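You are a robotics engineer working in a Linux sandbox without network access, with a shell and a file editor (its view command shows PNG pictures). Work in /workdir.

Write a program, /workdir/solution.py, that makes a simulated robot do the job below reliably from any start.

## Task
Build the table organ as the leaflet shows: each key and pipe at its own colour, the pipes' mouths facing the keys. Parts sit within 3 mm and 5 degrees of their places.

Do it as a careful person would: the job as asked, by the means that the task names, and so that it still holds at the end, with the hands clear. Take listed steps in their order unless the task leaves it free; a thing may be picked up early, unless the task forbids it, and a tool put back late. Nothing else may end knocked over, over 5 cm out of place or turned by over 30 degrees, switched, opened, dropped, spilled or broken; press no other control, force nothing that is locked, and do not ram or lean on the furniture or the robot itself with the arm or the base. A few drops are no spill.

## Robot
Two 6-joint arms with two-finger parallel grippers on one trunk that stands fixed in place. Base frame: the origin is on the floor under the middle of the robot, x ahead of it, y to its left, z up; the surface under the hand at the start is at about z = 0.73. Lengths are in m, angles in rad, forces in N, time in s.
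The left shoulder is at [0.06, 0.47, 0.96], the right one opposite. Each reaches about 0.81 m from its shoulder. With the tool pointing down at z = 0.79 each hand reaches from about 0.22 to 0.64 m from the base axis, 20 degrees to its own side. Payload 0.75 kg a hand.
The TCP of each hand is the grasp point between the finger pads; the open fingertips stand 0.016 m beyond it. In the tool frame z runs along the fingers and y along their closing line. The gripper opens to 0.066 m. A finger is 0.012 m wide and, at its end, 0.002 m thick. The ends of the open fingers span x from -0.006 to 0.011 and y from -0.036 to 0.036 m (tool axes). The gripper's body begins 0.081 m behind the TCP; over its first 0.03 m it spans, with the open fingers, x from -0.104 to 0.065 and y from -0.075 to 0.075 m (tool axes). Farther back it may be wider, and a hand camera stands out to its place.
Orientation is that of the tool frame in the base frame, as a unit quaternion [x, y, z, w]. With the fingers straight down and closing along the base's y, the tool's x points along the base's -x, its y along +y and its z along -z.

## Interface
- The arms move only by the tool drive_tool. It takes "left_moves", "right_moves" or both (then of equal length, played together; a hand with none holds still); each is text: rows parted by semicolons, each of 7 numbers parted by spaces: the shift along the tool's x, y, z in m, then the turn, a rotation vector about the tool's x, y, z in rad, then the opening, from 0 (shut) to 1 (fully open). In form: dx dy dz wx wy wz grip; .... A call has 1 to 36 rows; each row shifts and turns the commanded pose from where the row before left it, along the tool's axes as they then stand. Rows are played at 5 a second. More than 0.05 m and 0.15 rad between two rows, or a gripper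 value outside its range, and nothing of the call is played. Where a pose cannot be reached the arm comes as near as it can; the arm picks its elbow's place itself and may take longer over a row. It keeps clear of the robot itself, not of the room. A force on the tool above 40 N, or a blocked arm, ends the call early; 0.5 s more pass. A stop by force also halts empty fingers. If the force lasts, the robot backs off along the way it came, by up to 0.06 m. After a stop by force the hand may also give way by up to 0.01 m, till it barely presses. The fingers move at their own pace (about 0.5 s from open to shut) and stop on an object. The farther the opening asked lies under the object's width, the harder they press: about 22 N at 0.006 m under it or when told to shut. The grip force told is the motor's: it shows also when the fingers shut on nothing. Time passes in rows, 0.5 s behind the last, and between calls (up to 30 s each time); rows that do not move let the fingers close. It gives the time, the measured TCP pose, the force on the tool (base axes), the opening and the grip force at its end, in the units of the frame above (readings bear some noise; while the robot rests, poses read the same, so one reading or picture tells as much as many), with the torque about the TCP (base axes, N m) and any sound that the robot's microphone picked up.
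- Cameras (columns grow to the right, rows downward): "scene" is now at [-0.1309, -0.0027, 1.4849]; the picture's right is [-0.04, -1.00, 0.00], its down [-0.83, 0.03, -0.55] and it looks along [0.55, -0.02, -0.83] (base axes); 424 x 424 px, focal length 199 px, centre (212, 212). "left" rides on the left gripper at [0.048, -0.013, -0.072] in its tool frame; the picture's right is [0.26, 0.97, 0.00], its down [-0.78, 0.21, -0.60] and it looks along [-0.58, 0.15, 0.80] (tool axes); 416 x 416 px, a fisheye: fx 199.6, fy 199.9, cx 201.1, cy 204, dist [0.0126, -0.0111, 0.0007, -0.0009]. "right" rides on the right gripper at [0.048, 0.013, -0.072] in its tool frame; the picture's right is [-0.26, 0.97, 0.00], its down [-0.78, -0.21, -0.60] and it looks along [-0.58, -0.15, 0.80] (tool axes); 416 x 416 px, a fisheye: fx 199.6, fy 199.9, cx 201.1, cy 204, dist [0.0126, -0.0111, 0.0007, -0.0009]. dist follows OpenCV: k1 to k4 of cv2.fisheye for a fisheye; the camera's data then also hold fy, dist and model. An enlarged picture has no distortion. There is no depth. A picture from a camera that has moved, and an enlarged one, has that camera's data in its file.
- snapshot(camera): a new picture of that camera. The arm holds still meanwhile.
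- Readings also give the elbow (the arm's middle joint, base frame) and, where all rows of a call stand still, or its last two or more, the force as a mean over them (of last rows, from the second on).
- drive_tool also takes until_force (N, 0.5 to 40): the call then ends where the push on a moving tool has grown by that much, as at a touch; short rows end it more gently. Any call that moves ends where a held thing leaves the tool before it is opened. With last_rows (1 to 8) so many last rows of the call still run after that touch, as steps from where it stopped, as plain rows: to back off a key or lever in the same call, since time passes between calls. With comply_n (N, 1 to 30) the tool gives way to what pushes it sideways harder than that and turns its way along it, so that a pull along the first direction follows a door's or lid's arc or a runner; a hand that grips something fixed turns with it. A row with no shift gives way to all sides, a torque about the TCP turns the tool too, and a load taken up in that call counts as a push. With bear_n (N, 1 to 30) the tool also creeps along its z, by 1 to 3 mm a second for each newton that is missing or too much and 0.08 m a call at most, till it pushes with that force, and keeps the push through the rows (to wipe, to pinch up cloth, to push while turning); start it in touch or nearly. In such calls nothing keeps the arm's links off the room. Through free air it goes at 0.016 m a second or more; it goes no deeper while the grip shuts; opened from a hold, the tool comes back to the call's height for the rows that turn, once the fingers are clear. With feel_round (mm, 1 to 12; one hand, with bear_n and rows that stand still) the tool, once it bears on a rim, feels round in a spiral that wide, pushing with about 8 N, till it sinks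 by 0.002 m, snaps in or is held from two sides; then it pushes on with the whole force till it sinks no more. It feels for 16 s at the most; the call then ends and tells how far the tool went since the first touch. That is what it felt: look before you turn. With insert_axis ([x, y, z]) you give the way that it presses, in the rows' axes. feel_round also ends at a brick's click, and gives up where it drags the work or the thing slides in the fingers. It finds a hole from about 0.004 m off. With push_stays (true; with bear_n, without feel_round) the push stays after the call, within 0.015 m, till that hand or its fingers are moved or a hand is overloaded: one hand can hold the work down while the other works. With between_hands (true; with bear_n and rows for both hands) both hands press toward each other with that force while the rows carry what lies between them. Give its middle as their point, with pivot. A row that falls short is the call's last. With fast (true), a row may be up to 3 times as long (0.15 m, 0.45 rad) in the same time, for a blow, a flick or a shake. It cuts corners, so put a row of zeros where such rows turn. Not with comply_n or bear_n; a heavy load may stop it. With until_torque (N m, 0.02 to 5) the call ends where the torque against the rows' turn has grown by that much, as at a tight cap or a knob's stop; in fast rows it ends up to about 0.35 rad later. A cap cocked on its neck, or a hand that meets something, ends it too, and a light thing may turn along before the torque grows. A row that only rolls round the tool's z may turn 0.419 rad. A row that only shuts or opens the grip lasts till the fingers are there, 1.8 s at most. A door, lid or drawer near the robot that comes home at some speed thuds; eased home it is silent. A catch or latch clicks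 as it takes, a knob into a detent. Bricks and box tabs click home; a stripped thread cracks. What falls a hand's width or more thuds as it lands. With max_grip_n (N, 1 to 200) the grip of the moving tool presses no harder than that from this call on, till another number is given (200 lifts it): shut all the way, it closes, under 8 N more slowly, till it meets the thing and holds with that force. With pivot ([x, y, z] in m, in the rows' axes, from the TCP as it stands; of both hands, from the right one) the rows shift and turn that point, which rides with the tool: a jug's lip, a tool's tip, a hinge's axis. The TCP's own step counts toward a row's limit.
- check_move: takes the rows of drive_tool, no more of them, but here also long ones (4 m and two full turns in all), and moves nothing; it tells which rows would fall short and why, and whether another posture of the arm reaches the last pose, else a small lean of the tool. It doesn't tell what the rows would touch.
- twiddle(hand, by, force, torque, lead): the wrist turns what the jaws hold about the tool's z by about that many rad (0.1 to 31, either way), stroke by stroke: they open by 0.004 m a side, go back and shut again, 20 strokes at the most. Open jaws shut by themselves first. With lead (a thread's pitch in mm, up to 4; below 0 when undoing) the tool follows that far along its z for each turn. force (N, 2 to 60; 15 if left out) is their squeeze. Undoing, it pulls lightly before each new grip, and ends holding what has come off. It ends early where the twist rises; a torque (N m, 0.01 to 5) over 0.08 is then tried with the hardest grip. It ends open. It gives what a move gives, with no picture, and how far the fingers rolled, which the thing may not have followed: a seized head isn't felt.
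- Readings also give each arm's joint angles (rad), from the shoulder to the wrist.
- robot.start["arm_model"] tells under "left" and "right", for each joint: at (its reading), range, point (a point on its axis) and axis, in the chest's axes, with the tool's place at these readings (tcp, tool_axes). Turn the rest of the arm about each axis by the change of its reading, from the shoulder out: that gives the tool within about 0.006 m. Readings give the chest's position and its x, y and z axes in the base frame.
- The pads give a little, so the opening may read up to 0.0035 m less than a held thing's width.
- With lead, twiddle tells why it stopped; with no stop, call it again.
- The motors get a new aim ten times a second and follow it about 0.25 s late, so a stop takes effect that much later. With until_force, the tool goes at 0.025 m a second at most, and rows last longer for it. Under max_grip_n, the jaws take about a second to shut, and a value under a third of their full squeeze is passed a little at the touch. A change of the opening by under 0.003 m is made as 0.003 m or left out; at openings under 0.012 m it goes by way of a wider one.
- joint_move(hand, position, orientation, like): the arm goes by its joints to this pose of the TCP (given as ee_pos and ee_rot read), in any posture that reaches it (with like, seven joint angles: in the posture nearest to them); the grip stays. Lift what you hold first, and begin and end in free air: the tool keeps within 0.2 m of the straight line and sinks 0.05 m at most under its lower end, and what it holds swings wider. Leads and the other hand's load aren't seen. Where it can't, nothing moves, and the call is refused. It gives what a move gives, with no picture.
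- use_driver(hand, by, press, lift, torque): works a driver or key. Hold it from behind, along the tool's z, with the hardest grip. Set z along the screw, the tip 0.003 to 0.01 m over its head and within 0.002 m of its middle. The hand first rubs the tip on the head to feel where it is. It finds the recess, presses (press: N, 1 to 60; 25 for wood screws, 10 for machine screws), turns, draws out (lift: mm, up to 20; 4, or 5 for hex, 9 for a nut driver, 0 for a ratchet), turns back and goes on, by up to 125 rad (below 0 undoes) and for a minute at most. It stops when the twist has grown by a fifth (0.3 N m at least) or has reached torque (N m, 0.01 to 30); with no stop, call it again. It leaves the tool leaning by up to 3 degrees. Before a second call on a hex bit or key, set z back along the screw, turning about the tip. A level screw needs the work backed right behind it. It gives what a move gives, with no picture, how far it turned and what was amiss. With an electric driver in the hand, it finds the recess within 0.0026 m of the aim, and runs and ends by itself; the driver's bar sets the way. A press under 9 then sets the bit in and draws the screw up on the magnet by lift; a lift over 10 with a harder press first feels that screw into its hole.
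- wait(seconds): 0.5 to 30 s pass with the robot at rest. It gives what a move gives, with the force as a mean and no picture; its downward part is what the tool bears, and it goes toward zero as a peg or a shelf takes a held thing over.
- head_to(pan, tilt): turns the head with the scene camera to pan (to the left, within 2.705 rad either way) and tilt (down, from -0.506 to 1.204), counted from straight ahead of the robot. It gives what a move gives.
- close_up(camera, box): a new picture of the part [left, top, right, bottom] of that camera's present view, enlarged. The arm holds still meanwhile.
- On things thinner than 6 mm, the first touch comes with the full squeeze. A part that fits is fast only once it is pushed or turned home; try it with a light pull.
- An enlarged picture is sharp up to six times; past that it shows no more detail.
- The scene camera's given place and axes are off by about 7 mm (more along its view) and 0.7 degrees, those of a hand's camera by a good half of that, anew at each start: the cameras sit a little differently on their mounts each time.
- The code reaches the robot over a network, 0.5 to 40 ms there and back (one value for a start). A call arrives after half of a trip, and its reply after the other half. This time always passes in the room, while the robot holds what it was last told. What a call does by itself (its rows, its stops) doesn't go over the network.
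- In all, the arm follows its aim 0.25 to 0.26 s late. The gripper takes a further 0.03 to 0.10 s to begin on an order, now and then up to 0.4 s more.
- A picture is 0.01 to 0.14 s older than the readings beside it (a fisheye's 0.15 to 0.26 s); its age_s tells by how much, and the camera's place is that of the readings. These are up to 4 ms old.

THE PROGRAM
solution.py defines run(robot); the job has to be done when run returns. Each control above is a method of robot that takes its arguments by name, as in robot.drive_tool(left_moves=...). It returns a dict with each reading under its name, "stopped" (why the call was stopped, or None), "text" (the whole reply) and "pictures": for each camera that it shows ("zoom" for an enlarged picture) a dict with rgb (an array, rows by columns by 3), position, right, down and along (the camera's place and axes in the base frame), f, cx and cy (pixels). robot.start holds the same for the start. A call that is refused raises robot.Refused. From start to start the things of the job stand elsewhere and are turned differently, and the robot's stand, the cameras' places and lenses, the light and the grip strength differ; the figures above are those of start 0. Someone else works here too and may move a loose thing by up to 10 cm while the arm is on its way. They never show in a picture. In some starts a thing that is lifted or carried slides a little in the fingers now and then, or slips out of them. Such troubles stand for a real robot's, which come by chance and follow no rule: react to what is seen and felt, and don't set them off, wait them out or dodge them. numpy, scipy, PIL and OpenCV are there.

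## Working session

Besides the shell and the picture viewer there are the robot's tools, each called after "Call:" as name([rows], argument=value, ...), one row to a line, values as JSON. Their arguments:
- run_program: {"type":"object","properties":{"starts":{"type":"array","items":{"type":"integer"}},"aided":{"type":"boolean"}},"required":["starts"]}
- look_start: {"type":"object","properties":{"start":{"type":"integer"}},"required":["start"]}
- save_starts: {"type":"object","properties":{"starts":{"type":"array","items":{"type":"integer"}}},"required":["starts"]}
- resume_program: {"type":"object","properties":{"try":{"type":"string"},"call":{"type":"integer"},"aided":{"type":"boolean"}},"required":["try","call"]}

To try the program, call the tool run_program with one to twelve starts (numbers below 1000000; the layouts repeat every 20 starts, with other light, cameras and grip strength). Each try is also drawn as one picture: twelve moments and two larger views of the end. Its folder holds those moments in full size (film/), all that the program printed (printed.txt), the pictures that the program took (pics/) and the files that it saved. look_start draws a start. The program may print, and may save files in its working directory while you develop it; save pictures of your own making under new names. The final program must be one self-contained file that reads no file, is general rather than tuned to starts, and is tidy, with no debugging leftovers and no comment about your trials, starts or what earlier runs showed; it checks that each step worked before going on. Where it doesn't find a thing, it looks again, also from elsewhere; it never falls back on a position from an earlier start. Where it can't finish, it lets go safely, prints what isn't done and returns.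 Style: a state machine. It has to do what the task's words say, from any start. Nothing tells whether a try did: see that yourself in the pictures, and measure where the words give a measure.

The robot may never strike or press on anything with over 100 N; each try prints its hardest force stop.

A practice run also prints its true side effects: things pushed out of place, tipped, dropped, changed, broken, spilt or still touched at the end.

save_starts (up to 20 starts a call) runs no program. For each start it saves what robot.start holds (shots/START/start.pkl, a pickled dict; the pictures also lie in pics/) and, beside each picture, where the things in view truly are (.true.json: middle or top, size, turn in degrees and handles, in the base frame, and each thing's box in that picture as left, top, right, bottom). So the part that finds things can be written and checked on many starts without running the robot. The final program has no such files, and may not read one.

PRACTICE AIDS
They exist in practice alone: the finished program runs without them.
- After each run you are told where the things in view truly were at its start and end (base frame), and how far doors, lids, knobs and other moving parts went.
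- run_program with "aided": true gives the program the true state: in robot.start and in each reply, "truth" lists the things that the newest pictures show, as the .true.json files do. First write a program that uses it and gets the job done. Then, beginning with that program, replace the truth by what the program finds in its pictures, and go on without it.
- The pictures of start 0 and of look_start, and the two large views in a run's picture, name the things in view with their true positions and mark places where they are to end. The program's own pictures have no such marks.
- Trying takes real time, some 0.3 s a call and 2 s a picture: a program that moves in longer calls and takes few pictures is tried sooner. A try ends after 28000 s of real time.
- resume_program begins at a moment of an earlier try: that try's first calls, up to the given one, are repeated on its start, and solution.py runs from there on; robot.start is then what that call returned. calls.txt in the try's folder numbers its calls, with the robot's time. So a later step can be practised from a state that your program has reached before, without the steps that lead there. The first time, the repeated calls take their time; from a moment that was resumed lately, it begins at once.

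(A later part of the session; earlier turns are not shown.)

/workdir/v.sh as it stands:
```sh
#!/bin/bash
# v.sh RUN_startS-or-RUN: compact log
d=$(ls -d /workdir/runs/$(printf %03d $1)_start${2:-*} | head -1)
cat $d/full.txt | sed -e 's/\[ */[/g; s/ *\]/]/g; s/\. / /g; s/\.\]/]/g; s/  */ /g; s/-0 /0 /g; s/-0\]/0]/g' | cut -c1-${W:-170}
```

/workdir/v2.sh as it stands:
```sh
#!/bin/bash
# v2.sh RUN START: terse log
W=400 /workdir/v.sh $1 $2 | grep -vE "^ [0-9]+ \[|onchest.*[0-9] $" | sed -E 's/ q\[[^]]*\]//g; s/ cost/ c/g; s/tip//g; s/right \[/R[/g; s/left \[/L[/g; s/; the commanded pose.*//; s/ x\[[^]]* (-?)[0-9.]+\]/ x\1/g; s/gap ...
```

Call:
run_program(starts=[294,300,304,305,306,309,311,314,318,320,329,334])

```text
start 294: the program ran to its end; ended at 1391 s after 1429 calls; force stops 0; side effects: none; picture: runs/049_start294/film.png
truly, at the start (base frame, m): organ wind chest middle [0.551, 0.0, 0.769], turned 156.0 degrees; black key rail middle [0.24, 0.034, 0.748], turned -92.0 degrees; pipe rack board middle [0.299, -0.08, 0.75], turned -92.0 degrees; red organ key middle [0.464, -0.342, 0.738], turned -96.0 degrees; orange organ key middle [0.25, -0.441, 0.738], turned 176.0 degrees; yellow organ key middle [0.457, -0.453, 0.738], turned 95.0 degrees; green organ key middle [0.275, -0.28, 0.738], turned -84.0 degrees; teal organ key middle [0.441, -0.534, 0.738], turned 73.0 degrees; blue organ key middle [0.432, -0.397, 0.738], turned -89.0 degrees; purple organ key middle [0.247, -0.326, 0.738], turned -91.0 degrees; pink organ key middle [0.375, -0.218, 0.738], turned -30.0 degrees; red lipped organ pipe middle [0.401, 0.301, 0.841], turned -70.0 degrees; orange lipped organ pipe middle [0.377, 0.415, 0.833], turned -92.0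 degrees; yellow lipped organ pipe middle [0.414, 0.244, 0.825], turned -73.0 degrees; green lipped organ pipe middle [0.39, 0.357, 0.821], turned -58.0 degrees; teal lipped organ pipe middle [0.319, 0.343, 0.815], turned -84.0 degrees
truly, at the end (base frame, m): organ wind chest middle [0.494, 0.011, 0.769], turned 158.0 degrees; black key rail middle [0.497, 0.019, 0.805], turned 158.0 degrees; pipe rack board middle [0.473, -0.04, 0.806], turned -22.0 degrees; red organ key middle [0.626, 0.001, 0.804], turned 158.0 degrees; orange organ key middle [0.593, 0.013, 0.804], turned 157.0 degrees; yellow organ key middle [0.559, 0.028, 0.804], turned 157.0 degrees; green organ key middle [0.527, 0.042, 0.804], turned 158.0 degrees; teal organ key middle [0.493, 0.055, 0.804], turned 158.0 degrees; blue organ key middle [0.459, 0.068, 0.804], turned 158.0 degrees; purple organ key middle [0.427, 0.083, 0.804], turned 157.0 degrees; pink organ key middle [0.393, 0.096, 0.804], turned 158.0 degrees; red lipped organ pipe middle [0.59, -0.087, 0.891], turned 157.0 degrees; orange lipped organ pipe middle [0.557, -0.073, 0.883], turned 157.0 degrees; yellow lipped organ pipe middle [0.523, -0.059, 0.875], turned 158.0 degrees; green lipped organ pipe middle [0.489, -0.045, 0.872], turned 157.0 degrees; teal lipped organ pipe middle [0.456, -0.032, 0.865], turned 157.0 degrees
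Setback: the red key can't be taken to its place as it is held.
Setback: the yellow pipe doesn't sit right.
The organ is built.

start 300: the program ran to its end; ended at 1177 s after 1226 calls; force stops 0; side effects: none; picture: runs/049_start300/film.png
truly, at the start (base frame, m): organ wind chest middle [0.497, -0.026, 0.769], turned 87.0 degrees; black key rail middle [0.271, 0.009, 0.748], turned -91.0 degrees; pipe rack board middle [0.358, -0.001, 0.75], turned -95.0 degrees; red organ key middle [0.597, -0.285, 0.738], turned -168.0 degrees; orange organ key middle [0.373, -0.339, 0.738], turned -80.0 degrees; yellow organ key middle [0.498, -0.514, 0.738], turned -172.0 degrees; green organ key middle [0.317, -0.236, 0.738], turned -97.0 degrees; teal organ key middle [0.336, -0.468, 0.738], turned -174.0 degrees; blue organ key middle [0.466, -0.332, 0.738], turned 154.0 degrees; purple organ key middle [0.333, -0.287, 0.738], turned -88.0 degrees; pink organ key middle [0.488, -0.251, 0.738], turned -85.0 degrees; red lipped organ pipe middle [0.448, 0.271, 0.841], turned -81.0 degrees; orange lipped organ pipe middle [0.445, 0.388, 0.833], turned -103.0 degrees; yellow lipped organ pipe middle [0.449, 0.213, 0.825], turned -84.0 degrees; green lipped organ pipe middle [0.447, 0.329, 0.821], turned -69.0 degrees; teal lipped organ pipe middle [0.374, 0.328, 0.815], turned -95.0 degrees
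truly, at the end (base frame, m): organ wind chest middle [0.497, -0.026, 0.769], turned 87.0 degrees; black key rail middle [0.505, -0.026, 0.805], turned -93.0 degrees; pipe rack board middle [0.442, -0.024, 0.806], turned -93.0 degrees; red organ key middle [0.531, -0.154, 0.804], turned 88.0 degrees; orange organ key middle [0.534, -0.118, 0.804], turned 87.0 degrees; yellow organ key middle [0.535, -0.081, 0.804], turned 87.0 degrees; green organ key middle [0.536, -0.046, 0.804], turned 87.0 degrees; teal organ key middle [0.538, -0.011, 0.804], turned 88.0 degrees; blue organ key middle [0.54, 0.025, 0.804], turned 86.0 degrees; purple organ key middle [0.542, 0.062, 0.804], turned 87.0 degrees; pink organ key middle [0.543, 0.099, 0.804], turned 88.0 degrees; red lipped organ pipe middle [0.437, -0.149, 0.891], turned 87.0 degrees; orange lipped organ pipe middle [0.439, -0.114, 0.883], turned 87.0 degrees; yellow lipped organ pipe middle [0.44, -0.078, 0.875], turned 88.0 degrees; green lipped organ pipe middle [0.442, -0.042, 0.872], turned 88.0 degrees; teal lipped organ pipe middle [0.444, -0.006, 0.865], turned 87.0 degrees
Setback: the pink key can't be taken to its place as it is held.
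The organ is built.

start 304: the program ran to its end; ended at 1342 s after 1385 calls; force stops 0; side effects: none; picture: runs/049_start304/film.png
truly, at the start (base frame, m): organ wind chest middle [0.491, -0.014, 0.769], turned -87.0 degrees; black key rail middle [0.263, -0.049, 0.748], turned -88.0 degrees; pipe rack board middle [0.326, 0.024, 0.75], turned -92.0 degrees; red organ key middle [0.601, -0.303, 0.738], turned -62.0 degrees; orange organ key middle [0.354, -0.395, 0.738], turned -96.0 degrees; yellow organ key middle [0.562, -0.482, 0.738], turned -30.0 degrees; green organ key middle [0.363, -0.254, 0.738], turned -96.0 degrees; teal organ key middle [0.441, -0.523, 0.738], turned 109.0 degrees; blue organ key middle [0.517, -0.33, 0.738], turned -12.0 degrees; purple organ key middle [0.361, -0.312, 0.738], turned -82.0 degrees; pink organ key middle [0.483, -0.229, 0.738], turned 76.0 degrees; red lipped organ pipe middle [0.586, 0.307, 0.841], turned -89.0 degrees; orange lipped organ pipe middle [0.6, 0.423, 0.833], turned -111.0 degrees; yellow lipped organ pipe middle [0.58, 0.25, 0.825], turned -92.0 degrees; green lipped organ pipe middle [0.593, 0.365, 0.821], turned -77.0 degrees; teal lipped organ pipe middle [0.522, 0.374, 0.815], turned -103.0 degrees
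truly, at the end (base frame, m): organ wind chest middle [0.491, -0.014, 0.769], turned -87.0 degrees; black key rail middle [0.484, -0.014, 0.805], turned -87.0 degrees; pipe rack board middle [0.547, -0.011, 0.806], turned -88.0 degrees; red organ key middle [0.445, 0.111, 0.804], turned -88.0 degrees; orange organ key middle [0.447, 0.075, 0.804], turned -88.0 degrees; yellow organ key middle [0.45, 0.039, 0.804], turned -87.0 degrees; green organ key middle [0.451, 0.003, 0.804], turned -87.0 degrees; teal organ key middle [0.452, -0.034, 0.804], turned -87.0 degrees; blue organ key middle [0.453, -0.07, 0.804], turned -87.0 degrees; purple organ key middle [0.456, -0.105, 0.804], turned -87.0 degrees; pink organ key middle [0.458, -0.141, 0.804], turned -87.0 degrees; red lipped organ pipe middle [0.54, 0.115, 0.891], turned -87.0 degrees; orange lipped organ pipe middle [0.542, 0.078, 0.883], turned -88.0 degrees; yellow lipped organ pipe middle [0.544, 0.042, 0.875], turned -87.0 degrees; green lipped organ pipe middle [0.546, 0.006, 0.872], turned -87.0 degrees; teal lipped organ pipe middle [0.547, -0.029, 0.865], turned -88.0 degrees
Setback: the red key can't be taken to its place as it is held.
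Setback: the yellow key doesn't go in.
The organ is built.

start 305: the program ran to its end; ended at 1405 s after 1502 calls; force stops 0; side effects: none; picture: runs/049_start305/film.png
truly, at the start (base frame, m): organ wind chest middle [0.493, -0.05, 0.769], turned -90.0 degrees; black key rail middle [0.265, -0.043, 0.748], turned -96.0 degrees; pipe rack board middle [0.352, -0.054, 0.75], turned -98.0 degrees; red organ key middle [0.494, -0.343, 0.738], turned -112.0 degrees; orange organ key middle [0.376, -0.391, 0.738], turned -99.0 degrees; yellow organ key middle [0.425, -0.525, 0.738], turned -41.0 degrees; green organ key middle [0.359, -0.256, 0.738], turned 88.0 degrees; teal organ key middle [0.283, -0.375, 0.738], turned -8.0 degrees; blue organ key middle [0.49, -0.452, 0.738], turned 179.0 degrees; purple organ key middle [0.369, -0.327, 0.738], turned -97.0 degrees; pink organ key middle [0.469, -0.266, 0.738], turned 78.0 degrees; red lipped organ pipe middle [0.455, 0.23, 0.841], turned -88.0 degrees; orange lipped organ pipe middle [0.467, 0.346, 0.833], turned -110.0 degrees; yellow lipped organ pipe middle [0.449, 0.172, 0.825], turned -91.0 degrees; green lipped organ pipe middle [0.461, 0.288, 0.821], turned -76.0 degrees; teal lipped organ pipe middle [0.389, 0.295, 0.815], turned -102.0 degrees
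truly, at the end (base frame, m): organ wind chest middle [0.493, -0.05, 0.769], turned -90.0 degrees; black key rail middle [0.485, -0.05, 0.805], turned 90.0 degrees; pipe rack board middle [0.55, -0.05, 0.806], turned -90.0 degrees; red organ key middle [0.453, 0.075, 0.804], turned -90.0 degrees; orange organ key middle [0.452, 0.039, 0.804], turned -91.0 degrees; yellow organ key middle [0.453, 0.003, 0.804], turned -90.0 degrees; green organ key middle [0.454, -0.032, 0.804], turned -90.0 degrees; teal organ key middle [0.453, -0.069, 0.804], turned -90.0 degrees; blue organ key middle [0.454, -0.103, 0.804], turned -90.0 degrees; purple organ key middle [0.454, -0.139, 0.804], turned -90.0 degrees; pink organ key middle [0.453, -0.176, 0.804], turned -90.0 degrees; red lipped organ pipe middle [0.548, 0.076, 0.891], turned -90.0 degrees; orange lipped organ pipe middle [0.548, 0.039, 0.883], turned -89.0 degrees; yellow lipped organ pipe middle [0.548, 0.004, 0.875], turned -90.0 degrees; green lipped organ pipe middle [0.548, -0.032, 0.872], turned -90.0 degrees; teal lipped organ pipe middle [0.548, -0.069, 0.865], turned -90.0 degrees
Setback: the red key doesn't go in.
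Setback: the orange pipe doesn't sit right.
Setback: the orange pipe doesn't sit right.
Setback: the orange pipe doesn't sit right.
Setback: the orange pipe doesn't sit right.
The organ is built.

start 306: the program ran to its end; ended at 1419 s after 1504 calls; force stops 0; side effects: none; picture: runs/049_start306/film.png
truly, at the start (base frame, m): organ wind chest middle [0.479, 0.02, 0.769], turned -92.0 degrees; black key rail middle [0.266, -0.017, 0.748], turned -95.0 degrees; pipe rack board middle [0.346, 0.0, 0.75], turned -91.0 degrees; red organ key middle [0.498, -0.257, 0.738], turned -73.0 degrees; orange organ key middle [0.432, -0.409, 0.738], turned -89.0 degrees; yellow organ key middle [0.534, -0.482, 0.738], turned -127.0 degrees; green organ key middle [0.339, -0.236, 0.738], turned 112.0 degrees; teal organ key middle [0.411, -0.498, 0.738], turned -52.0 degrees; blue organ key middle [0.469, -0.342, 0.738], turned -113.0 degrees; purple organ key middle [0.335, -0.309, 0.738], turned -106.0 degrees; pink organ key middle [0.58, -0.268, 0.738], turned 171.0 degrees; red lipped organ pipe middle [0.382, 0.302, 0.841], turned -108.0 degrees; orange lipped organ pipe middle [0.434, 0.407, 0.833], turned -130.0 degrees; yellow lipped organ pipe middle [0.357, 0.25, 0.825], turned -111.0 degrees; green lipped organ pipe middle [0.408, 0.354, 0.821], turned -96.0 degrees; teal lipped organ pipe middle [0.343, 0.386, 0.815], turned -122.0 degrees
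truly, at the end (base frame, m): organ wind chest middle [0.48, 0.019, 0.769], turned -92.0 degrees; black key rail middle [0.472, 0.019, 0.804], turned -92.0 degrees; pipe rack board middle [0.536, 0.016, 0.806], turned -92.0 degrees; red organ key middle [0.445, 0.147, 0.804], turned -93.0 degrees; orange organ key middle [0.444, 0.111, 0.804], turned -93.0 degrees; yellow organ key middle [0.441, 0.074, 0.804], turned -92.0 degrees; green organ key middle [0.441, 0.039, 0.804], turned -92.0 degrees; teal organ key middle [0.439, 0.002, 0.804], turned -92.0 degrees; blue organ key middle [0.437, -0.034, 0.804], turned -92.0 degrees; purple organ key middle [0.436, -0.07, 0.804], turned -92.0 degrees; pink organ key middle [0.436, -0.105, 0.804], turned -93.0 degrees; red lipped organ pipe middle [0.54, 0.142, 0.891], turned -92.0 degrees; orange lipped organ pipe middle [0.538, 0.106, 0.883], turned -92.0 degrees; yellow lipped organ pipe middle [0.536, 0.07, 0.875], turned -92.0 degrees; green lipped organ pipe middle [0.535, 0.035, 0.872], turned -92.0 degrees; teal lipped organ pipe middle [0.534, -0.001, 0.865], turned -92.0 degrees
Setback: the red key can't be taken to its place as it is held.
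Setback: the orange key isn't where it was.
Setback: the orange key can't be taken to its place as it is held.
Setback: the green pipe doesn't sit right.
Setback: the green pipe doesn't sit right.
Setback: the red pipe doesn't sit right.
The organ is built.

start 309: the program ran to its end; ended at 1433 s after 1374 calls; force stops 0; side effects: none; picture: runs/049_start309/film.png
truly, at the start (base frame, m): organ wind chest middle [0.617, -0.064, 0.769], turned 8.0 degrees; black key rail middle [0.315, -0.192, 0.748], turned -95.0 degrees; pipe rack board middle [0.398, -0.116, 0.75], turned -90.0 degrees; red organ key middle [0.632, -0.418, 0.738], turned -69.0 degrees; orange organ key middle [0.369, -0.506, 0.738], turned 97.0 degrees; yellow organ key middle [0.612, -0.662, 0.738], turned 167.0 degrees; green organ key middle [0.354, -0.396, 0.738], turned -73.0 degrees; teal organ key middle [0.376, -0.577, 0.738], turned 57.0 degrees; blue organ key middle [0.516, -0.585, 0.738], turned -36.0 degrees; purple organ key middle [0.43, -0.452, 0.738], turned -93.0 degrees; pink organ key middle [0.607, -0.278, 0.738], turned 90.0 degrees; red lipped organ pipe middle [0.545, 0.2, 0.841], turned -73.0 degrees; orange lipped organ pipe middle [0.527, 0.315, 0.833], turned -95.0 degrees; yellow lipped organ pipe middle [0.553, 0.142, 0.825], turned -76.0 degrees; green lipped organ pipe middle [0.536, 0.257, 0.821], turned -61.0 degrees; teal lipped organ pipe middle [0.465, 0.246, 0.815], turned -87.0 degrees
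truly, at the end (base frame, m): organ wind chest middle [0.437, -0.032, 0.769], turned 1.0 degrees; black key rail middle [0.438, -0.04, 0.805], turned -179.0 degrees; pipe rack board middle [0.437, 0.025, 0.806], turned -179.0 degrees; red organ key middle [0.313, -0.075, 0.804], turned 1.0 degrees; orange organ key middle [0.347, -0.074, 0.804], turned 1.0 degrees; yellow organ key middle [0.384, -0.074, 0.804], turned 1.0 degrees; green organ key middle [0.42, -0.072, 0.804], turned 1.0 degrees; teal organ key middle [0.457, -0.072, 0.804], turned 1.0 degrees; blue organ key middle [0.493, -0.07, 0.804], turned 2.0 degrees; purple organ key middle [0.528, -0.07, 0.804], turned 1.0 degrees; pink organ key middle [0.565, -0.068, 0.804], turned 2.0 degrees; red lipped organ pipe middle [0.311, 0.021, 0.891], turned 0.0 degrees; orange lipped organ pipe middle [0.346, 0.021, 0.883], turned 1.0 degrees; yellow lipped organ pipe middle [0.383, 0.022, 0.875], turned 0.0 degrees; green lipped organ pipe middle [0.419, 0.023, 0.872], turned 1.0 degrees; teal lipped organ pipe middle [0.454, 0.023, 0.865], turned 0.0 degrees
Setback: the pink key can't be taken to its place as it is held.
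Setback: the pink pipe can't be taken to its place as it is held.
The organ is built.

start 311: the program ran to its end; ended at 1619 s after 1650 calls; force stops 0; side effects: none; picture: runs/049_start311/film.png
truly, at the start (base frame, m): organ wind chest middle [0.545, 0.056, 0.769], turned -92.0 degrees; black key rail middle [0.3, 0.068, 0.748], turned -90.0 degrees; pipe rack board middle [0.391, 0.055, 0.75], turned -87.0 degrees; red organ key middle [0.556, -0.237, 0.738], turned -89.0 degrees; orange organ key middle [0.381, -0.287, 0.738], turned -85.0 degrees; yellow organ key middle [0.507, -0.414, 0.738], turned 50.0 degrees; green organ key middle [0.429, -0.174, 0.738], turned 118.0 degrees; teal organ key middle [0.348, -0.392, 0.738], turned 169.0 degrees; blue organ key middle [0.492, -0.339, 0.738], turned -98.0 degrees; purple organ key middle [0.425, -0.242, 0.738], turned -83.0 degrees; pink organ key middle [0.568, -0.175, 0.738], turned -75.0 degrees; red lipped organ pipe middle [0.474, 0.353, 0.841], turned -105.0 degrees; orange lipped organ pipe middle [0.52, 0.46, 0.833], turned -127.0 degrees; yellow lipped organ pipe middle [0.451, 0.3, 0.825], turned -108.0 degrees; green lipped organ pipe middle [0.497, 0.406, 0.821], turned -93.0 degrees; teal lipped organ pipe middle [0.431, 0.435, 0.815], turned -119.0 degrees
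truly, at the end (base frame, m): organ wind chest middle [0.49, 0.05, 0.769], turned -95.0 degrees; black key rail middle [0.482, 0.05, 0.804], turned -95.0 degrees; pipe rack board middle [0.545, 0.044, 0.806], turned -95.0 degrees; red organ key middle [0.462, 0.18, 0.804], turned -96.0 degrees; orange organ key middle [0.459, 0.144, 0.804], turned -96.0 degrees; yellow organ key middle [0.455, 0.107, 0.804], turned -96.0 degrees; green organ key middle [0.453, 0.071, 0.804], turned -95.0 degrees; teal organ key middle [0.449, 0.036, 0.804], turned -95.0 degrees; blue organ key middle [0.445, 0.0, 0.804], turned -95.0 degrees; purple organ key middle [0.443, -0.036, 0.804], turned -95.0 degrees; pink organ key middle [0.438, -0.071, 0.804], turned -95.0 degrees; red lipped organ pipe middle [0.556, 0.17, 0.891], turned -96.0 degrees; orange lipped organ pipe middle [0.552, 0.134, 0.883], turned -95.0 degrees; yellow lipped organ pipe middle [0.549, 0.099, 0.875], turned -96.0 degrees; green lipped organ pipe middle [0.546, 0.062, 0.872], turned -96.0 degrees; teal lipped organ pipe middle [0.542, 0.026, 0.865], turned -95.0 degrees
Setback: the red key can't be taken to its place as it is held.
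Setback: the green pipe doesn't sit right.
Setback: the orange pipe doesn't sit right.
Setback: the red pipe doesn't sit right.
The organ is built.

start 314: the program ran to its end; ended at 1420 s after 1430 calls; force stops 0; side effects: none; picture: runs/049_start314/film.png
truly, at the start (base frame, m): organ wind chest middle [0.551, 0.0, 0.769], turned 156.0 degrees; black key rail middle [0.24, 0.034, 0.748], turned -92.0 degrees; pipe rack board middle [0.299, -0.08, 0.75], turned -92.0 degrees; red organ key middle [0.464, -0.342, 0.738], turned -96.0 degrees; orange organ key middle [0.25, -0.441, 0.738], turned 176.0 degrees; yellow organ key middle [0.457, -0.453, 0.738], turned 95.0 degrees; green organ key middle [0.275, -0.28, 0.738], turned -84.0 degrees; teal organ key middle [0.441, -0.534, 0.738], turned 73.0 degrees; blue organ key middle [0.432, -0.397, 0.738], turned -89.0 degrees; purple organ key middle [0.247, -0.326, 0.738], turned -91.0 degrees; pink organ key middle [0.375, -0.218, 0.738], turned -30.0 degrees; red lipped organ pipe middle [0.401, 0.301, 0.841], turned -70.0 degrees; orange lipped organ pipe middle [0.377, 0.415, 0.833], turned -92.0 degrees; yellow lipped organ pipe middle [0.414, 0.244, 0.825], turned -73.0 degrees; green lipped organ pipe middle [0.39, 0.357, 0.821], turned -58.0 degrees; teal lipped organ pipe middle [0.319, 0.343, 0.815], turned -84.0 degrees
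truly, at the end (base frame, m): organ wind chest middle [0.496, 0.012, 0.769], turned 157.0 degrees; black key rail middle [0.5, 0.019, 0.805], turned 157.0 degrees; pipe rack board middle [0.475, -0.04, 0.806], turned -23.0 degrees; red organ key middle [0.629, 0.0, 0.804], turned 157.0 degrees; orange organ key middle [0.596, 0.013, 0.804], turned 157.0 degrees; yellow organ key middle [0.562, 0.027, 0.804], turned 157.0 degrees; green organ key middle [0.529, 0.041, 0.804], turned 157.0 degrees; teal organ key middle [0.496, 0.055, 0.804], turned 157.0 degrees; blue organ key middle [0.463, 0.069, 0.804], turned 157.0 degrees; purple organ key middle [0.43, 0.084, 0.804], turned 157.0 degrees; pink organ key middle [0.395, 0.098, 0.804], turned 157.0 degrees; red lipped organ pipe middle [0.592, -0.087, 0.891], turned 157.0 degrees; orange lipped organ pipe middle [0.558, -0.074, 0.883], turned 157.0 degrees; yellow lipped organ pipe middle [0.525, -0.059, 0.875], turned 157.0 degrees; green lipped organ pipe middle [0.492, -0.046, 0.872], turned 157.0 degrees; teal lipped organ pipe middle [0.459, -0.032, 0.865], turned 157.0 degrees
Setback: the red key can't be taken to its place as it is held.
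Setback: the blue key doesn't sit right.
The organ is built.

start 318: the program ran to its end; ended at 1379 s after 1340 calls; force stops 0; side effects: none; picture: runs/049_start318/film.png
truly, at the start (base frame, m): organ wind chest middle [0.529, -0.015, 0.769], turned -177.0 degrees; black key rail middle [0.215, 0.072, 0.748], turned -89.0 degrees; pipe rack board middle [0.302, -0.027, 0.75], turned -95.0 degrees; red organ key middle [0.549, -0.377, 0.738], turned 10.0 degrees; orange organ key middle [0.246, -0.388, 0.738], turned -117.0 degrees; yellow organ key middle [0.423, -0.531, 0.738], turned -125.0 degrees; green organ key middle [0.269, -0.292, 0.738], turned -134.0 degrees; teal organ key middle [0.313, -0.526, 0.738], turned 21.0 degrees; blue organ key middle [0.443, -0.394, 0.738], turned -73.0 degrees; purple organ key middle [0.392, -0.334, 0.738], turned 96.0 degrees; pink organ key middle [0.45, -0.236, 0.738], turned -125.0 degrees; red lipped organ pipe middle [0.548, 0.215, 0.841], turned -57.0 degrees; orange lipped organ pipe middle [0.5, 0.321, 0.833], turned -79.0 degrees; yellow lipped organ pipe middle [0.573, 0.163, 0.825], turned -60.0 degrees; green lipped organ pipe middle [0.524, 0.268, 0.821], turned -45.0 degrees; teal lipped organ pipe middle [0.459, 0.239, 0.815], turned -71.0 degrees
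truly, at the end (base frame, m): organ wind chest middle [0.428, -0.019, 0.769], turned 169.0 degrees; black key rail middle [0.43, -0.011, 0.805], turned 169.0 degrees; pipe rack board middle [0.418, -0.074, 0.806], turned -11.0 degrees; red organ key middle [0.56, -0.004, 0.804], turned 169.0 degrees; orange organ key middle [0.524, 0.003, 0.804], turned 169.0 degrees; yellow organ key middle [0.488, 0.011, 0.804], turned 169.0 degrees; green organ key middle [0.454, 0.017, 0.804], turned 169.0 degrees; teal organ key middle [0.418, 0.024, 0.804], turned 169.0 degrees; blue organ key middle [0.383, 0.031, 0.804], turned 169.0 degrees; purple organ key middle [0.347, 0.037, 0.804], turned 169.0 degrees; pink organ key middle [0.313, 0.044, 0.804], turned 169.0 degrees; red lipped organ pipe middle [0.541, -0.096, 0.891], turned 169.0 degrees; orange lipped organ pipe middle [0.506, -0.09, 0.883], turned 169.0 degrees; yellow lipped organ pipe middle [0.471, -0.083, 0.875], turned 169.0 degrees; green lipped organ pipe middle [0.435, -0.076, 0.872], turned 169.0 degrees; teal lipped organ pipe middle [0.4, -0.069, 0.865], turned 168.0 degrees
The organ is built.

start 320: the program ran to its end; ended at 1242 s after 1323 calls; force stops 0; side effects: none; picture: runs/049_start320/film.png
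truly, at the start (base frame, m): organ wind chest middle [0.497, -0.026, 0.769], turned 87.0 degrees; black key rail middle [0.271, 0.009, 0.748], turned -91.0 degrees; pipe rack board middle [0.358, -0.001, 0.75], turned -95.0 degrees; red organ key middle [0.597, -0.286, 0.738], turned -168.0 degrees; orange organ key middle [0.373, -0.339, 0.738], turned -80.0 degrees; yellow organ key middle [0.498, -0.514, 0.738], turned -172.0 degrees; green organ key middle [0.317, -0.236, 0.738], turned -97.0 degrees; teal organ key middle [0.336, -0.468, 0.738], turned -174.0 degrees; blue organ key middle [0.466, -0.332, 0.738], turned 154.0 degrees; purple organ key middle [0.333, -0.287, 0.738], turned -88.0 degrees; pink organ key middle [0.488, -0.251, 0.738], turned -85.0 degrees; red lipped organ pipe middle [0.448, 0.271, 0.841], turned -81.0 degrees; orange lipped organ pipe middle [0.445, 0.388, 0.833], turned -103.0 degrees; yellow lipped organ pipe middle [0.45, 0.213, 0.825], turned -84.0 degrees; green lipped organ pipe middle [0.447, 0.329, 0.821], turned -69.0 degrees; teal lipped organ pipe middle [0.375, 0.328, 0.815], turned -95.0 degrees
truly, at the end (base frame, m): organ wind chest middle [0.497, -0.026, 0.769], turned 87.0 degrees; black key rail middle [0.505, -0.026, 0.805], turned -93.0 degrees; pipe rack board middle [0.442, -0.023, 0.806], turned -93.0 degrees; red organ key middle [0.532, -0.154, 0.804], turned 88.0 degrees; orange organ key middle [0.533, -0.119, 0.804], turned 87.0 degrees; yellow organ key middle [0.535, -0.082, 0.804], turned 87.0 degrees; green organ key middle [0.536, -0.046, 0.804], turned 87.0 degrees; teal organ key middle [0.538, -0.01, 0.804], turned 88.0 degrees; blue organ key middle [0.539, 0.025, 0.804], turned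 87.0 degrees; purple organ key middle [0.54, 0.062, 0.804], turned 87.0 degrees; pink organ key middle [0.544, 0.098, 0.804], turned 88.0 degrees; red lipped organ pipe middle [0.437, -0.149, 0.891], turned 88.0 degrees; orange lipped organ pipe middle [0.439, -0.113, 0.883], turned 87.0 degrees; yellow lipped organ pipe middle [0.441, -0.078, 0.875], turned 88.0 degrees; green lipped organ pipe middle [0.442, -0.042, 0.872], turned 88.0 degrees; teal lipped organ pipe middle [0.444, -0.005, 0.865], turned 88.0 degrees
Setback: the pink key can't be taken to its place as it is held.
Setback: the orange pipe doesn't sit right.
Setback: the blue pipe doesn't sit right.
The organ is built.

start 329: the program ran to its end; ended at 1550 s after 1434 calls; force stops 0; side effects: none; picture: runs/049_start329/film.png
truly, at the start (base frame, m): organ wind chest middle [0.617, -0.064, 0.769], turned 8.0 degrees; black key rail middle [0.315, -0.192, 0.748], turned -95.0 degrees; pipe rack board middle [0.398, -0.116, 0.75], turned -91.0 degrees; red organ key middle [0.632, -0.419, 0.738], turned -69.0 degrees; orange organ key middle [0.369, -0.506, 0.738], turned 97.0 degrees; yellow organ key middle [0.612, -0.662, 0.738], turned 167.0 degrees; green organ key middle [0.354, -0.396, 0.738], turned -73.0 degrees; teal organ key middle [0.376, -0.577, 0.738], turned 57.0 degrees; blue organ key middle [0.516, -0.585, 0.738], turned -36.0 degrees; purple organ key middle [0.43, -0.452, 0.738], turned -93.0 degrees; pink organ key middle [0.607, -0.278, 0.738], turned 90.0 degrees; red lipped organ pipe middle [0.545, 0.199, 0.841], turned -73.0 degrees; orange lipped organ pipe middle [0.527, 0.315, 0.833], turned -95.0 degrees; yellow lipped organ pipe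 middle [0.553, 0.142, 0.825], turned -76.0 degrees; green lipped organ pipe middle [0.536, 0.256, 0.821], turned -61.0 degrees; teal lipped organ pipe middle [0.465, 0.246, 0.815], turned -87.0 degrees
truly, at the end (base frame, m): organ wind chest middle [0.432, -0.032, 0.769], turned 1.0 degrees; black key rail middle [0.433, -0.041, 0.805], turned -179.0 degrees; pipe rack board middle [0.432, 0.024, 0.806], turned 1.0 degrees; red organ key middle [0.308, -0.074, 0.804], turned 1.0 degrees; orange organ key middle [0.343, -0.073, 0.804], turned 1.0 degrees; yellow organ key middle [0.379, -0.074, 0.804], turned 1.0 degrees; green organ key middle [0.414, -0.073, 0.804], turned 0.0 degrees; teal organ key middle [0.451, -0.072, 0.804], turned 1.0 degrees; blue organ key middle [0.487, -0.072, 0.804], turned 1.0 degrees; purple organ key middle [0.524, -0.07, 0.804], turned 1.0 degrees; pink organ key middle [0.56, -0.071, 0.804], turned 1.0 degrees; red lipped organ pipe middle [0.306, 0.02, 0.891], turned 1.0 degrees; orange lipped organ pipe middle [0.341, 0.021, 0.883], turned 1.0 degrees; yellow lipped organ pipe middle [0.378, 0.022, 0.875], turned 1.0 degrees; green lipped organ pipe middle [0.414, 0.022, 0.872], turned 1.0 degrees; teal lipped organ pipe middle [0.45, 0.022, 0.865], turned 1.0 degrees
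Setback: the pink key can't be taken to its place as it is held.
The organ is built.

start 334: the program ran to its end; ended at 1503 s after 1457 calls; force stops 0; side effects: none; picture: runs/049_start334/film.png
truly, at the start (base frame, m): organ wind chest middle [0.551, 0.0, 0.769], turned 156.0 degrees; black key rail middle [0.24, 0.034, 0.748], turned -92.0 degrees; pipe rack board middle [0.299, -0.08, 0.75], turned -92.0 degrees; red organ key middle [0.464, -0.342, 0.738], turned -96.0 degrees; orange organ key middle [0.25, -0.441, 0.738], turned 176.0 degrees; yellow organ key middle [0.457, -0.453, 0.738], turned 95.0 degrees; green organ key middle [0.275, -0.28, 0.738], turned -84.0 degrees; teal organ key middle [0.441, -0.534, 0.738], turned 73.0 degrees; blue organ key middle [0.432, -0.397, 0.738], turned -89.0 degrees; purple organ key middle [0.246, -0.326, 0.738], turned -91.0 degrees; pink organ key middle [0.375, -0.218, 0.738], turned -30.0 degrees; red lipped organ pipe middle [0.402, 0.3, 0.841], turned -70.0 degrees; orange lipped organ pipe middle [0.377, 0.414, 0.833], turned -92.0 degrees; yellow lipped organ pipe middle [0.414, 0.244, 0.825], turned -73.0 degrees; green lipped organ pipe middle [0.39, 0.357, 0.821], turned -58.0 degrees; teal lipped organ pipe middle [0.319, 0.343, 0.815], turned -84.0 degrees
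truly, at the end (base frame, m): organ wind chest middle [0.421, -0.109, 0.769], turned 127.0 degrees; black key rail middle [0.428, -0.104, 0.804], turned -53.0 degrees; pipe rack board middle [0.411, -0.133, 0.837], turned -23.0 degrees; red organ key middle [0.53, -0.186, 0.804], turned 127.0 degrees; orange organ key middle [0.507, -0.158, 0.804], turned 124.0 degrees; yellow organ key middle [0.484, -0.128, 0.804], turned 131.0 degrees; green organ key middle [0.464, -0.1, 0.804], turned 127.0 degrees; teal organ key middle [0.442, -0.071, 0.804], turned 129.0 degrees; blue organ key middle [0.421, -0.041, 0.804], turned 127.0 degrees; purple organ key middle [0.4, -0.014, 0.804], turned 127.0 degrees; pink organ key middle [0.376, 0.015, 0.804], turned 127.0 degrees; red lipped organ pipe middle [0.634, -0.133, 0.787], turned -72.0 degrees; orange lipped organ pipe middle [0.569, -0.068, 0.779], turned -129.0 degrees; yellow lipped organ pipe middle [0.523, 0.408, 0.742], turned 95.0 degrees; green lipped organ pipe middle [0.477, -0.071, 0.826], turned 140.0 degrees; teal lipped organ pipe middle [0.319, 0.343, 0.815], turned -84.0 degrees
Setback: the red key can't be taken to its place as it is held.
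Setback: the blue key doesn't sit right.
Setback: the yellow pipe doesn't sit right.
Setback: the left arm can't reach there.
Setback: the left arm finds no free way.
Setback: the left arm finds no free way.
Setback: the chest isn't where it was.
Setback: the chest isn't to be seen.
Setback: matmul: Input operand 0 does not have enough dimensions (has 0, gufunc core with signature (n?,k),(k,m?)->(n?,m?) requires 1).
Traceback (most recent call last):
Setback: matmul: Input operand 0 does not have enough dimensions (has 0, gufunc core with signature (n?,k),(k,m?)->(n?,m?) requires 1).
Traceback (most recent call last):
Not in place: yellow pipe, teal pipe, blue pipe, purple pipe, pink pipe.
```

```bash
cd /workdir; ./v2.sh 49 334 | grep -v nofit | tail -62; tail -n 5 runs/049_start334/printed.txt | cut -c1-200
```

```text
 r=old(*a,**k); after(r,*a,**k); return r
 File "solution.py", line 2371, in set_down
 hold = self.planner.resting_place(arm, keep_clear)
 File "solution.py", line 1928, in resting_place
 places = self.places(part, self.scene.arms, part.square)
 File "solution.py", line 1775, in places
 holds(arms, grasps, self.scene.chest.T @ home, obstacles, RELEASE_GAPS, part.depth + HOVER, slack)]
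 ~~~~~~~~~~~~~~~~~~~^~~~~~
ValueError: matmul: Input operand 0 does not have enough dimensions (has 0, gufunc core with signature (n?,k),(k,m?)->(n?,m?) requ
Setback: matmul: Input operand 0 does not have enough dimensions (has 0, gufunc core with signature (n?,k),(k,m?)->(n?,m?) require
Traceback (most recent call last):
 File "solution.py", line 2466, in run
 state = state()
 File "solution.py", line 2639, in lay_aside
 self.worker.set_down(self.arm, self.lane)
 ~~~~~~~~~~~~~~~~~~~~^^^^^^^^^^^^^^^^^^^^^
 File "solution.py", line 2703, in new
 r=old(*a,**k); after(r,*a,**k); return r
 File "solution.py", line 2371, in set_down
 hold = self.planner.resting_place(arm, keep_clear)
 File "solution.py", line 1928, in resting_place
 places = self.places(part, self.scene.arms, part.square)
 File "solution.py", line 1775, in places
 holds(arms, grasps, self.scene.chest.T @ home, obstacles, RELEASE_GAPS, part.depth + HOVER, slack)]
 ~~~~~~~~~~~~~~~~~~~^~~~~~
ValueError: matmul: Input operand 0 does not have enough dimensions (has 0, gufunc core with signature (n?,k),(k,m?)->(n?,m?) requ
Setback: matmul: Input operand 0 does not have enough dimensions (has 0, gufunc core with signature (n?,k),(k,m?)->(n?,m?) require
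Traceback (most recent call last):
 File "solution.py", line 2466, in run
 state = state()
 File "solution.py", line 2639, in lay_aside
 self.worker.set_down(self.arm, self.lane)
 ~~~~~~~~~~~~~~~~~~~~^^^^^^^^^^^^^^^^^^^^^
 File "solution.py", line 2703, in new
 r=old(*a,**k); after(r,*a,**k); return r
 File "solution.py", line 2371, in set_down
 hold = self.planner.resting_place(arm, keep_clear)
 File "solution.py", line 1928, in resting_place
 places = self.places(part, self.scene.arms, part.square)
 File "solution.py", line 1775, in places
 holds(arms, grasps, self.scene.chest.T @ home, obstacles, RELEASE_GAPS, part.depth + HOVER, slack)]
 ~~~~~~~~~~~~~~~~~~~^~~~~~
ValueError: matmul: Input operand 0 does not have enough dimensions (has 0, gufunc core with signature (n?,k),(k,m?)->(n?,m?) requ
Setback: matmul: Input operand 0 does not have enough dimensions (has 0, gufunc core with signature (n?,k),(k,m?)->(n?,m?) require
Traceback (most recent call last):
 File "solution.py", line 2466, in run
 state = state()
 File "solution.py", line 2639, in lay_aside
 self.worker.set_down(self.arm, self.lane)
 ~~~~~~~~~~~~~~~~~~~~^^^^^^^^^^^^^^^^^^^^^
 File "solution.py", line 2703, in new
 r=old(*a,**k); after(r,*a,**k); return r
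 File "solution.py", line 2371, in set_down
 hold = self.planner.resting_place(arm, keep_clear)
 File "solution.py", line 1928, in resting_place
 places = self.places(part, self.scene.arms, part.square)
 File "solution.py", line 1775, in places
 holds(arms, grasps, self.scene.chest.T @ home, obstacles, RELEASE_GAPS, part.depth + HOVER, slack)]
 ~~~~~~~~~~~~~~~~~~~^~~~~~
ValueError: matmul: Input operand 0 does not have enough dimensions (has 0, gufunc core with signature (n?,k),(k,m?)->(n?,m?) requ
Not in place: yellow pipe, teal pipe, blue pipe, purple pipe, pink pipe.
real 1937s cpu 185s
Setback: matmul: Input operand 0 does not have enough dimensions (has 0, gufunc core with signature (n?,k),(k,m?)->(n?,m?) requires 1).
Traceback (most recent call last):
Setback: matmul: Input operand 0 does not have enough dimensions (has 0, gufunc core with signature (n?,k),(k,m?)->(n?,m?) requires 1).
Traceback (most recent call last):
Not in place: yellow pipe, teal pipe, blue pipe, purple pipe, pink pipe.
```

```bash
cd /workdir && cat parts/40_arm.py
```

```text
# ---------------------------------------------------------------- moving an arm

READING_STEP = 2 * np.pi / 4096
FRICTION = np.array([1.5, 1.1, 2.0, 3.0, 6.0, 3.0]) * 1e-3
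FRICTION_PER_LOAD = np.array([0, 1.7, 1.6, 0, 0, 0]) * 1e-3
SAG_PER_LOAD = np.array([0, 2.95, 1.8, 0, 5.0, 0]) * 1e-3
LONGEST_MOVE = np.array([0.7, 0.7, 0.7, 1.0, 0.9, 1.8])
HELD_BACK = 0.008
STRAIGHT_WRIST = 0.15
STRAIGHT_ELBOW = 0.25
FOLDED = (-0.6, 1.9, 0.0, 1.2, 0.0)


class Trouble(Exception):
    """A step didn't work."""


def allowed(q, margin=0.0):
    return bool((q > LOWEST - margin).all() and (q < HIGHEST + margin).all())


def partway(a, b, t):
    """Joint angles between two others, kept off the straight wrist, where a pose doesn't tell the two rolls apart."""
    q = a + (b - a) * t
    q[4] = np.copysign(max(abs(q[4]), STRAIGHT_WRIST), q[4])
    return q


def gravity_load(side, q):
    """Rough torques (N m) that the arm's weight puts on its joints."""
    shoulder, (elbow, wrist, T) = shoulder_of(side), chain(side, q)
    across, forearm = Rz(SIDES[side] * q[0]) @ Y, (wrist - elbow) / FOREARM
    roll = SIDES[side] * forearm
    pitch = Rotation.from_rotvec(q[3] * roll).apply(across)
    joints = ((shoulder, Z), (shoulder, across), (elbow, across), (wrist, roll), (wrist, pitch), (wrist, SIDES[side] * T[:3, 2]))
    weights = ((1, 10, (shoulder + elbow) / 2), (2, 8, (elbow + wrist) / 2), (5, 9, apply(T, (-0.02, 0, -0.12))))
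    return np.array([sum(w * np.cross(axis, Z) @ (centre - point) for last, w, centre in weights if j <= last)
                     for j, (point, axis) in enumerate(joints)])


def limb_box(a, b):
    return Boxes([pose(Rotation.align_vectors([b - a], [Z])[0].as_matrix(), (a + b) / 2)],
                 [(0.85 * LIMB_RADIUS, 0.85 * LIMB_RADIUS, np.linalg.norm(b - a) / 2)])


def arm_boxes(side, q, opening):
    elbow, wrist, T = chain(side, q)
    return (HAND_BODY + finger_boxes(opening)).moved(T) + limb_box(shoulder_of(side), elbow) + limb_box(elbow, wrist)


def arm_room(side, q, points, obstacles, limit):
    """The clearance of the forearm and of points that ride with the tool, also from each other."""
    elbow, wrist, T = chain(side, q)
    bones, along = np.linspace(elbow, wrist, 11), (wrist - elbow) / FOREARM
    outer = apply(T, points[points[:, 2] > -0.146]) - elbow
    aside = np.linalg.norm(outer - np.clip(outer @ along, 0, FOREARM - 0.04)[:, None] * along, axis=1)
    return min(obstacles.clearance(apply(T, points), limit), obstacles.clearance(bones, limit + LIMB_RADIUS) - LIMB_RADIUS,
               3 * (aside.min() - LIMB_RADIUS))


class Arm:
    """One arm. Its joint angles q are the readings plus the calibrated offsets."""

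    def __init__(self, robot, side):
        self.robot, self.side = robot, side
        self.mount = CAMERA_MOUNTS[side]
        self.offset, self.trim = np.zeros(6), np.zeros((2, 6))
        self.read = self.command = np.array(robot.start[side + "_joint angles"])[JOINTS] + READING_STEP / 2
        self.opening = self.width = robot.start[side + "_gripper_width"]
        self.way, self.settled = np.zeros(6), True
        self.part = self.grasp = self.planned = None
        self.learnt_at = self.read

    @property
    def q(self):
        return self.read + self.offset

    @property
    def T(self):
        return tool_at(self.side, self.q)

    def boxes(self):
        return arm_boxes(self.side, self.q, self.width)

    def points(self):
        """Points of the hand and of what it holds, in the tool frame."""
        load = [apply(inv(self.grasp), self.part.surface)] if self.part else []
        return np.vstack([HAND_POINTS, finger_points(self.width)] + load)

    def note(self, reply):
        self.read = np.array(reply[self.side + "_joint angles"])[JOINTS] + READING_STEP / 2
        self.width = reply[self.side + "_gripper_width"]
        if self.part:
            self.part.T = self.T @ inv(self.grasp)

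    def nearby(self, T, like):
        return [q for q in postures(self.side, T) if np.abs(q - like).max() < 1.3 and allowed(q, RESERVE)]

    def solve(self, T, like=None):
        """The joint angles for T that are nearest to like, or to the present ones."""
        like = self.q if like is None else like
        found = self.nearby(T, like)
        if not found:
            raise Trouble(f"the {self.side} arm can't reach there")
        return min(found, key=lambda q: np.abs(q - like).sum())

    def aim(self, q, way):
        """The command that brings the joints to rest at q when each arrives in its direction way."""
        load = gravity_load(self.side, q)
        lead = way * (FRICTION + FRICTION_PER_LOAD * np.abs(load)) - SAG_PER_LOAD * load
        command = q - self.offset + lead + self.trim[(way > 0).astype(int), range(6)]
        return np.clip(command, LOWEST - 1.3 * RESERVE, HIGHEST + 1.3 * RESERVE)

    def move(self, q, way=None, splits=4):
        """One move by the joints, toward q. If it is refused, it is made in halves, and a short one as a row."""
        before = self.q
        way = np.where(q > before, 1.0, -1.0) if way is None else way
        command = self.aim(q, way)
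        T = tool_at(self.side, command)
        try:
            reply = self.robot.joint_move(hand=self.side, position=T[:3, 3].tolist(), like=np.insert(command, 2, 0).tolist(),
                                          orientation=Rotation.from_matrix(T[:3, :3]).as_quat().tolist())
        except self.robot.Refused as refusal:
            if np.abs(q - before).max() < 0.15:
                self.drive([command])
            elif splits:
                self.move(partway(before, q, 0.5), splits=splits - 1)
                self.move(q, way, splits - 1)
            else:
                raise Trouble(f"a move of the {self.side} arm was refused: {refusal}")
        else:
            self.arrive(reply, command)
        self.way = way
        if np.abs(q - self.q).max() > 0.08:
            raise Trouble(f"the {self.side} arm fell short")

    def arrive(self, reply, command):
        self.note(reply)
        self.command, self.settled = self.read if reply["stopped"] else command, False
        if reply["stopped"]:
            raise Trouble(f"the {self.side} arm was stopped: {reply['stopped']}")

    def unlock(self):
        """Frees an elbow that has passed through its straight posture, which only one long move does."""
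        if self.q[2] < STRAIGHT_ELBOW:
            self.move(np.r_[self.q[0], FOLDED], splits=0)

    def settle(self):
        if not self.settled:
            self.note(self.robot.wait(seconds=0.5))
            self.settled = True

    def step(self, q, direction, way=None):
        """Moves to q, the tool going in a direction, and comes to rest. What a joint misses by is learnt for its next move that way."""
        before = self.q
        self.move(q, way)
        self.settle()
        if (tool_at(self.side, q) - self.T)[:3, 3] @ direction > HELD_BACK:
            raise Trouble(f"the {self.side} hand has met something")
        learn = np.flatnonzero(self.way * (self.q - before) > (3e-3 if way is None else -1e-3))
        gain = 0.5 if np.abs(q - self.learnt_at).max() < 0.1 else 0.8
        self.trim[(self.way[learn] > 0).astype(int), learn] += gain * (q - self.q)[learn]
        self.trim, self.learnt_at = np.clip(self.trim, -0.02, 0.02), q

    def follow(self, path):
        for q in path:
            start = self.q
            count = max(1, int(np.ceil(np.abs((q - start) / LONGEST_MOVE).max())))
            for k in range(1, count):
                self.move(partway(start, q, k / count))
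            self.move(q)

    def way_between(self, start, end):
        """The direction in which each joint turns, all in all, when the tool goes from start to end."""
        q = self.solve(start)
        return np.where(self.solve(end, q) > q, 1.0, -1.0)

    def approach(self, T, direction, way):
        """Comes to T with every joint arriving in its direction way, which makes small corrections exact."""
        q = self.solve(T)
        behind = way * (q - self.q)
        if (behind < np.where(way == self.way, -0.4e-3, 2e-3)).any():
            self.move(self.solve(shift(*-0.004 * direction) @ T, q) - 4e-3 * way)
        self.step(q, direction, way)

    def drive(self, commands):
        """Plays rows through the given joint commands."""
        poses = [tool_at(self.side, self.command)]
        for T in (tool_at(self.side, c) for c in commands):
            last, count = poses[-1], int(max(np.array(apart(poses[-1], T)) / (0.04, 0.12))) + 1
            poses += [between(last, T, k / count) for k in range(1, count + 1)]
        grip = min(self.opening / FULL_OPENING, 1)
        rows = [" ".join(f"{v:.6f}" for v in (*to_twist(inv(A) @ B), grip)) for A, B in zip(poses, poses[1:])]
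        self.arrive(self.robot.drive_tool(**{self.side + "_moves": "; ".join(rows)}), commands[-1])

    def glide(self, goal, pace=0.012, way=None):
        """A straight move of the tool to goal, by at most pace a row."""
        start, q = self.T, self.q
        distance, angle = apart(start, goal)
        count = int(np.clip(np.ceil(max(distance / pace, angle / 0.08)), 1, 30))
        path = [q] + [q := self.solve(between(start, goal, k / count), q) for k in range(1, count + 1)]
        ways = [np.where(b > a, 1.0, -1.0) if way is None else way for a, b in zip(path, path[1:])]
        self.way = ways[-1]
        self.drive([self.aim(q, w) for q, w in zip(path, ways[:1] + ways)])

    def feel_in(self):
        """Presses the held part down and feels round until it sinks."""
        reply = self.robot.drive_tool(**{self.side + "_moves": "0 0 0 0 0 0 0; 0 0 0 0 0 0 0"}, bear_n=10, feel_round=3,
                                      insert_axis=(-Z @ self.T[:3, :3]).tolist())
        self.note(reply)
        if reply["stopped"]:
            self.command = self.read
        self.drive([self.aim(self.solve(raised(self.T, -0.002)), self.way)] * 2)

    def grip(self, opening):
        self.opening = min(opening, FULL_OPENING)
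        self.drive([self.command] * 2)
```

```bash
cd /workdir && ./v2.sh 49 334 | grep -v nofit | awk '/yellow pipe: /{f=1} f' | awk '/Traceback/{exit} {print}' | head -50; grep -E "snapshot|close_up" runs/049_start334/calls.txt | tail -42 | awk '{printf "%s%s ", $1, ($NF=="close_up"?"z":"")}'; echo; cat t29.py | head -12
```

```text
[1146 1172s] yellow pipe: L[0 0 160] z[0.3 0 -0.9] x g16 c0.09
 closed [1165] w23.1
 next [1168] L[0 0 160] z[0.3 0 -0.9] x g14 c0.48 | R[0 0 120] z[-0.8 0 -0.6] x g14 c0.00
 closed [1189] w23.1
 next [1198] R[1 0 119] z[-0.8 0 -0.6] x g14 c0.74
[1228 1254s] green pipe: L[0 0 112] z[-0.6 0 -0.8] x- g16 c0.60
 closed [1247] w22.4
 next [1250] L[1 0 112] z[-0.6 0 -0.8] x- g14 c0.99
 onchest 1282 yellow pipe [0.1 0.3 0.1 1.7 1 -1.3] 0.93/65 0.93/65 BAD
Setback: the yellow pipe doesn't sit right.
survey [1285] missing [] chest [478.36 22.62] 163.5
 closed [1308] w23.5
Setback: the left arm can't reach there.
 next [1311] L[-1 0 162] z[-0.6 0 -0.8] x- g14 c0.01 | R[0 6 75] z[0 1 0] x g14 c0.00
Setback: the left arm finds no free way.
 next [1311] L[-1 0 162] z[-0.6 0 -0.8] x- g14 c0.10 | R[0 6 75] z[0 1 0] x- g14 c0.00
Setback: the left arm finds no free way.
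 next [1311] L[-1 0 162] z[-0.6 0 -0.8] x- g14 c0.03 | R[0 -6 75] z[0 -1 0] x- g14 c0.00
 REFUSED 1316 
 REFUSED 1318 
 closed [1337] w23.5
 next [1346] R[0 -6 75] z[0 -1 0] x- g14 c0.30 | L[0 0 120] z[-0.8 0 -0.6] x g14 c0.00
 closed [1369] w23.1
 next [1377] L[-1 0 120] z[-0.8 0 -0.6] x g14 c14.30
Setback: the chest isn't where it was.
Setback: the chest isn't to be seen.
Setback: matmul: Input operand 0 does not have enough dimensions (has 0, gufunc core with signature (n?,k),(k,m?)->(n?,m?) require
1262 1266z 1267 1270z 1271 1275 1282z 1283z 1284z 1285z 1286z 1287z 1288z 1296 1299 1303 1307 1310z 1311 1322 1329 1332 1336 1341 1352 1360 1364 1368 1373 1385z 1392z 1393z 1394z 1401 1406 1414 1418 1422 1431 1435 1439 1443 
# t29.py RUN.START side from to : readings and commands in mm
import sys; ARG=sys.argv[:]; exec(open('show.py').read().rsplit("if __name__",1)[0])
np.set_printoptions(suppress=True,linewidth=220,precision=1)
names={int(l.split()[0]):l.split()[-1] for l in open(run+'/calls.txt')}
M=[m for m in L['moves'] if m[0]==ARG[2]]
for a,m in zip(M,M[1:]+[M[-1]]):
    side,cmd,b,r,held,n,F=a
    if int(ARG[3])<=n<=int(ARG[4]):
        T=tool_at(side,r); C=tool_at(side,m[1])
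        print(n,names[n][:5],'read',T[:3,3]*1e3,'cmd-read',(C[:3,3]-T[:3,3])*1e3,'dq',((r-b)*1e3).round(0),'c-r',((m[1]-r)*1e3).round(0),'F',np.array(F))
```

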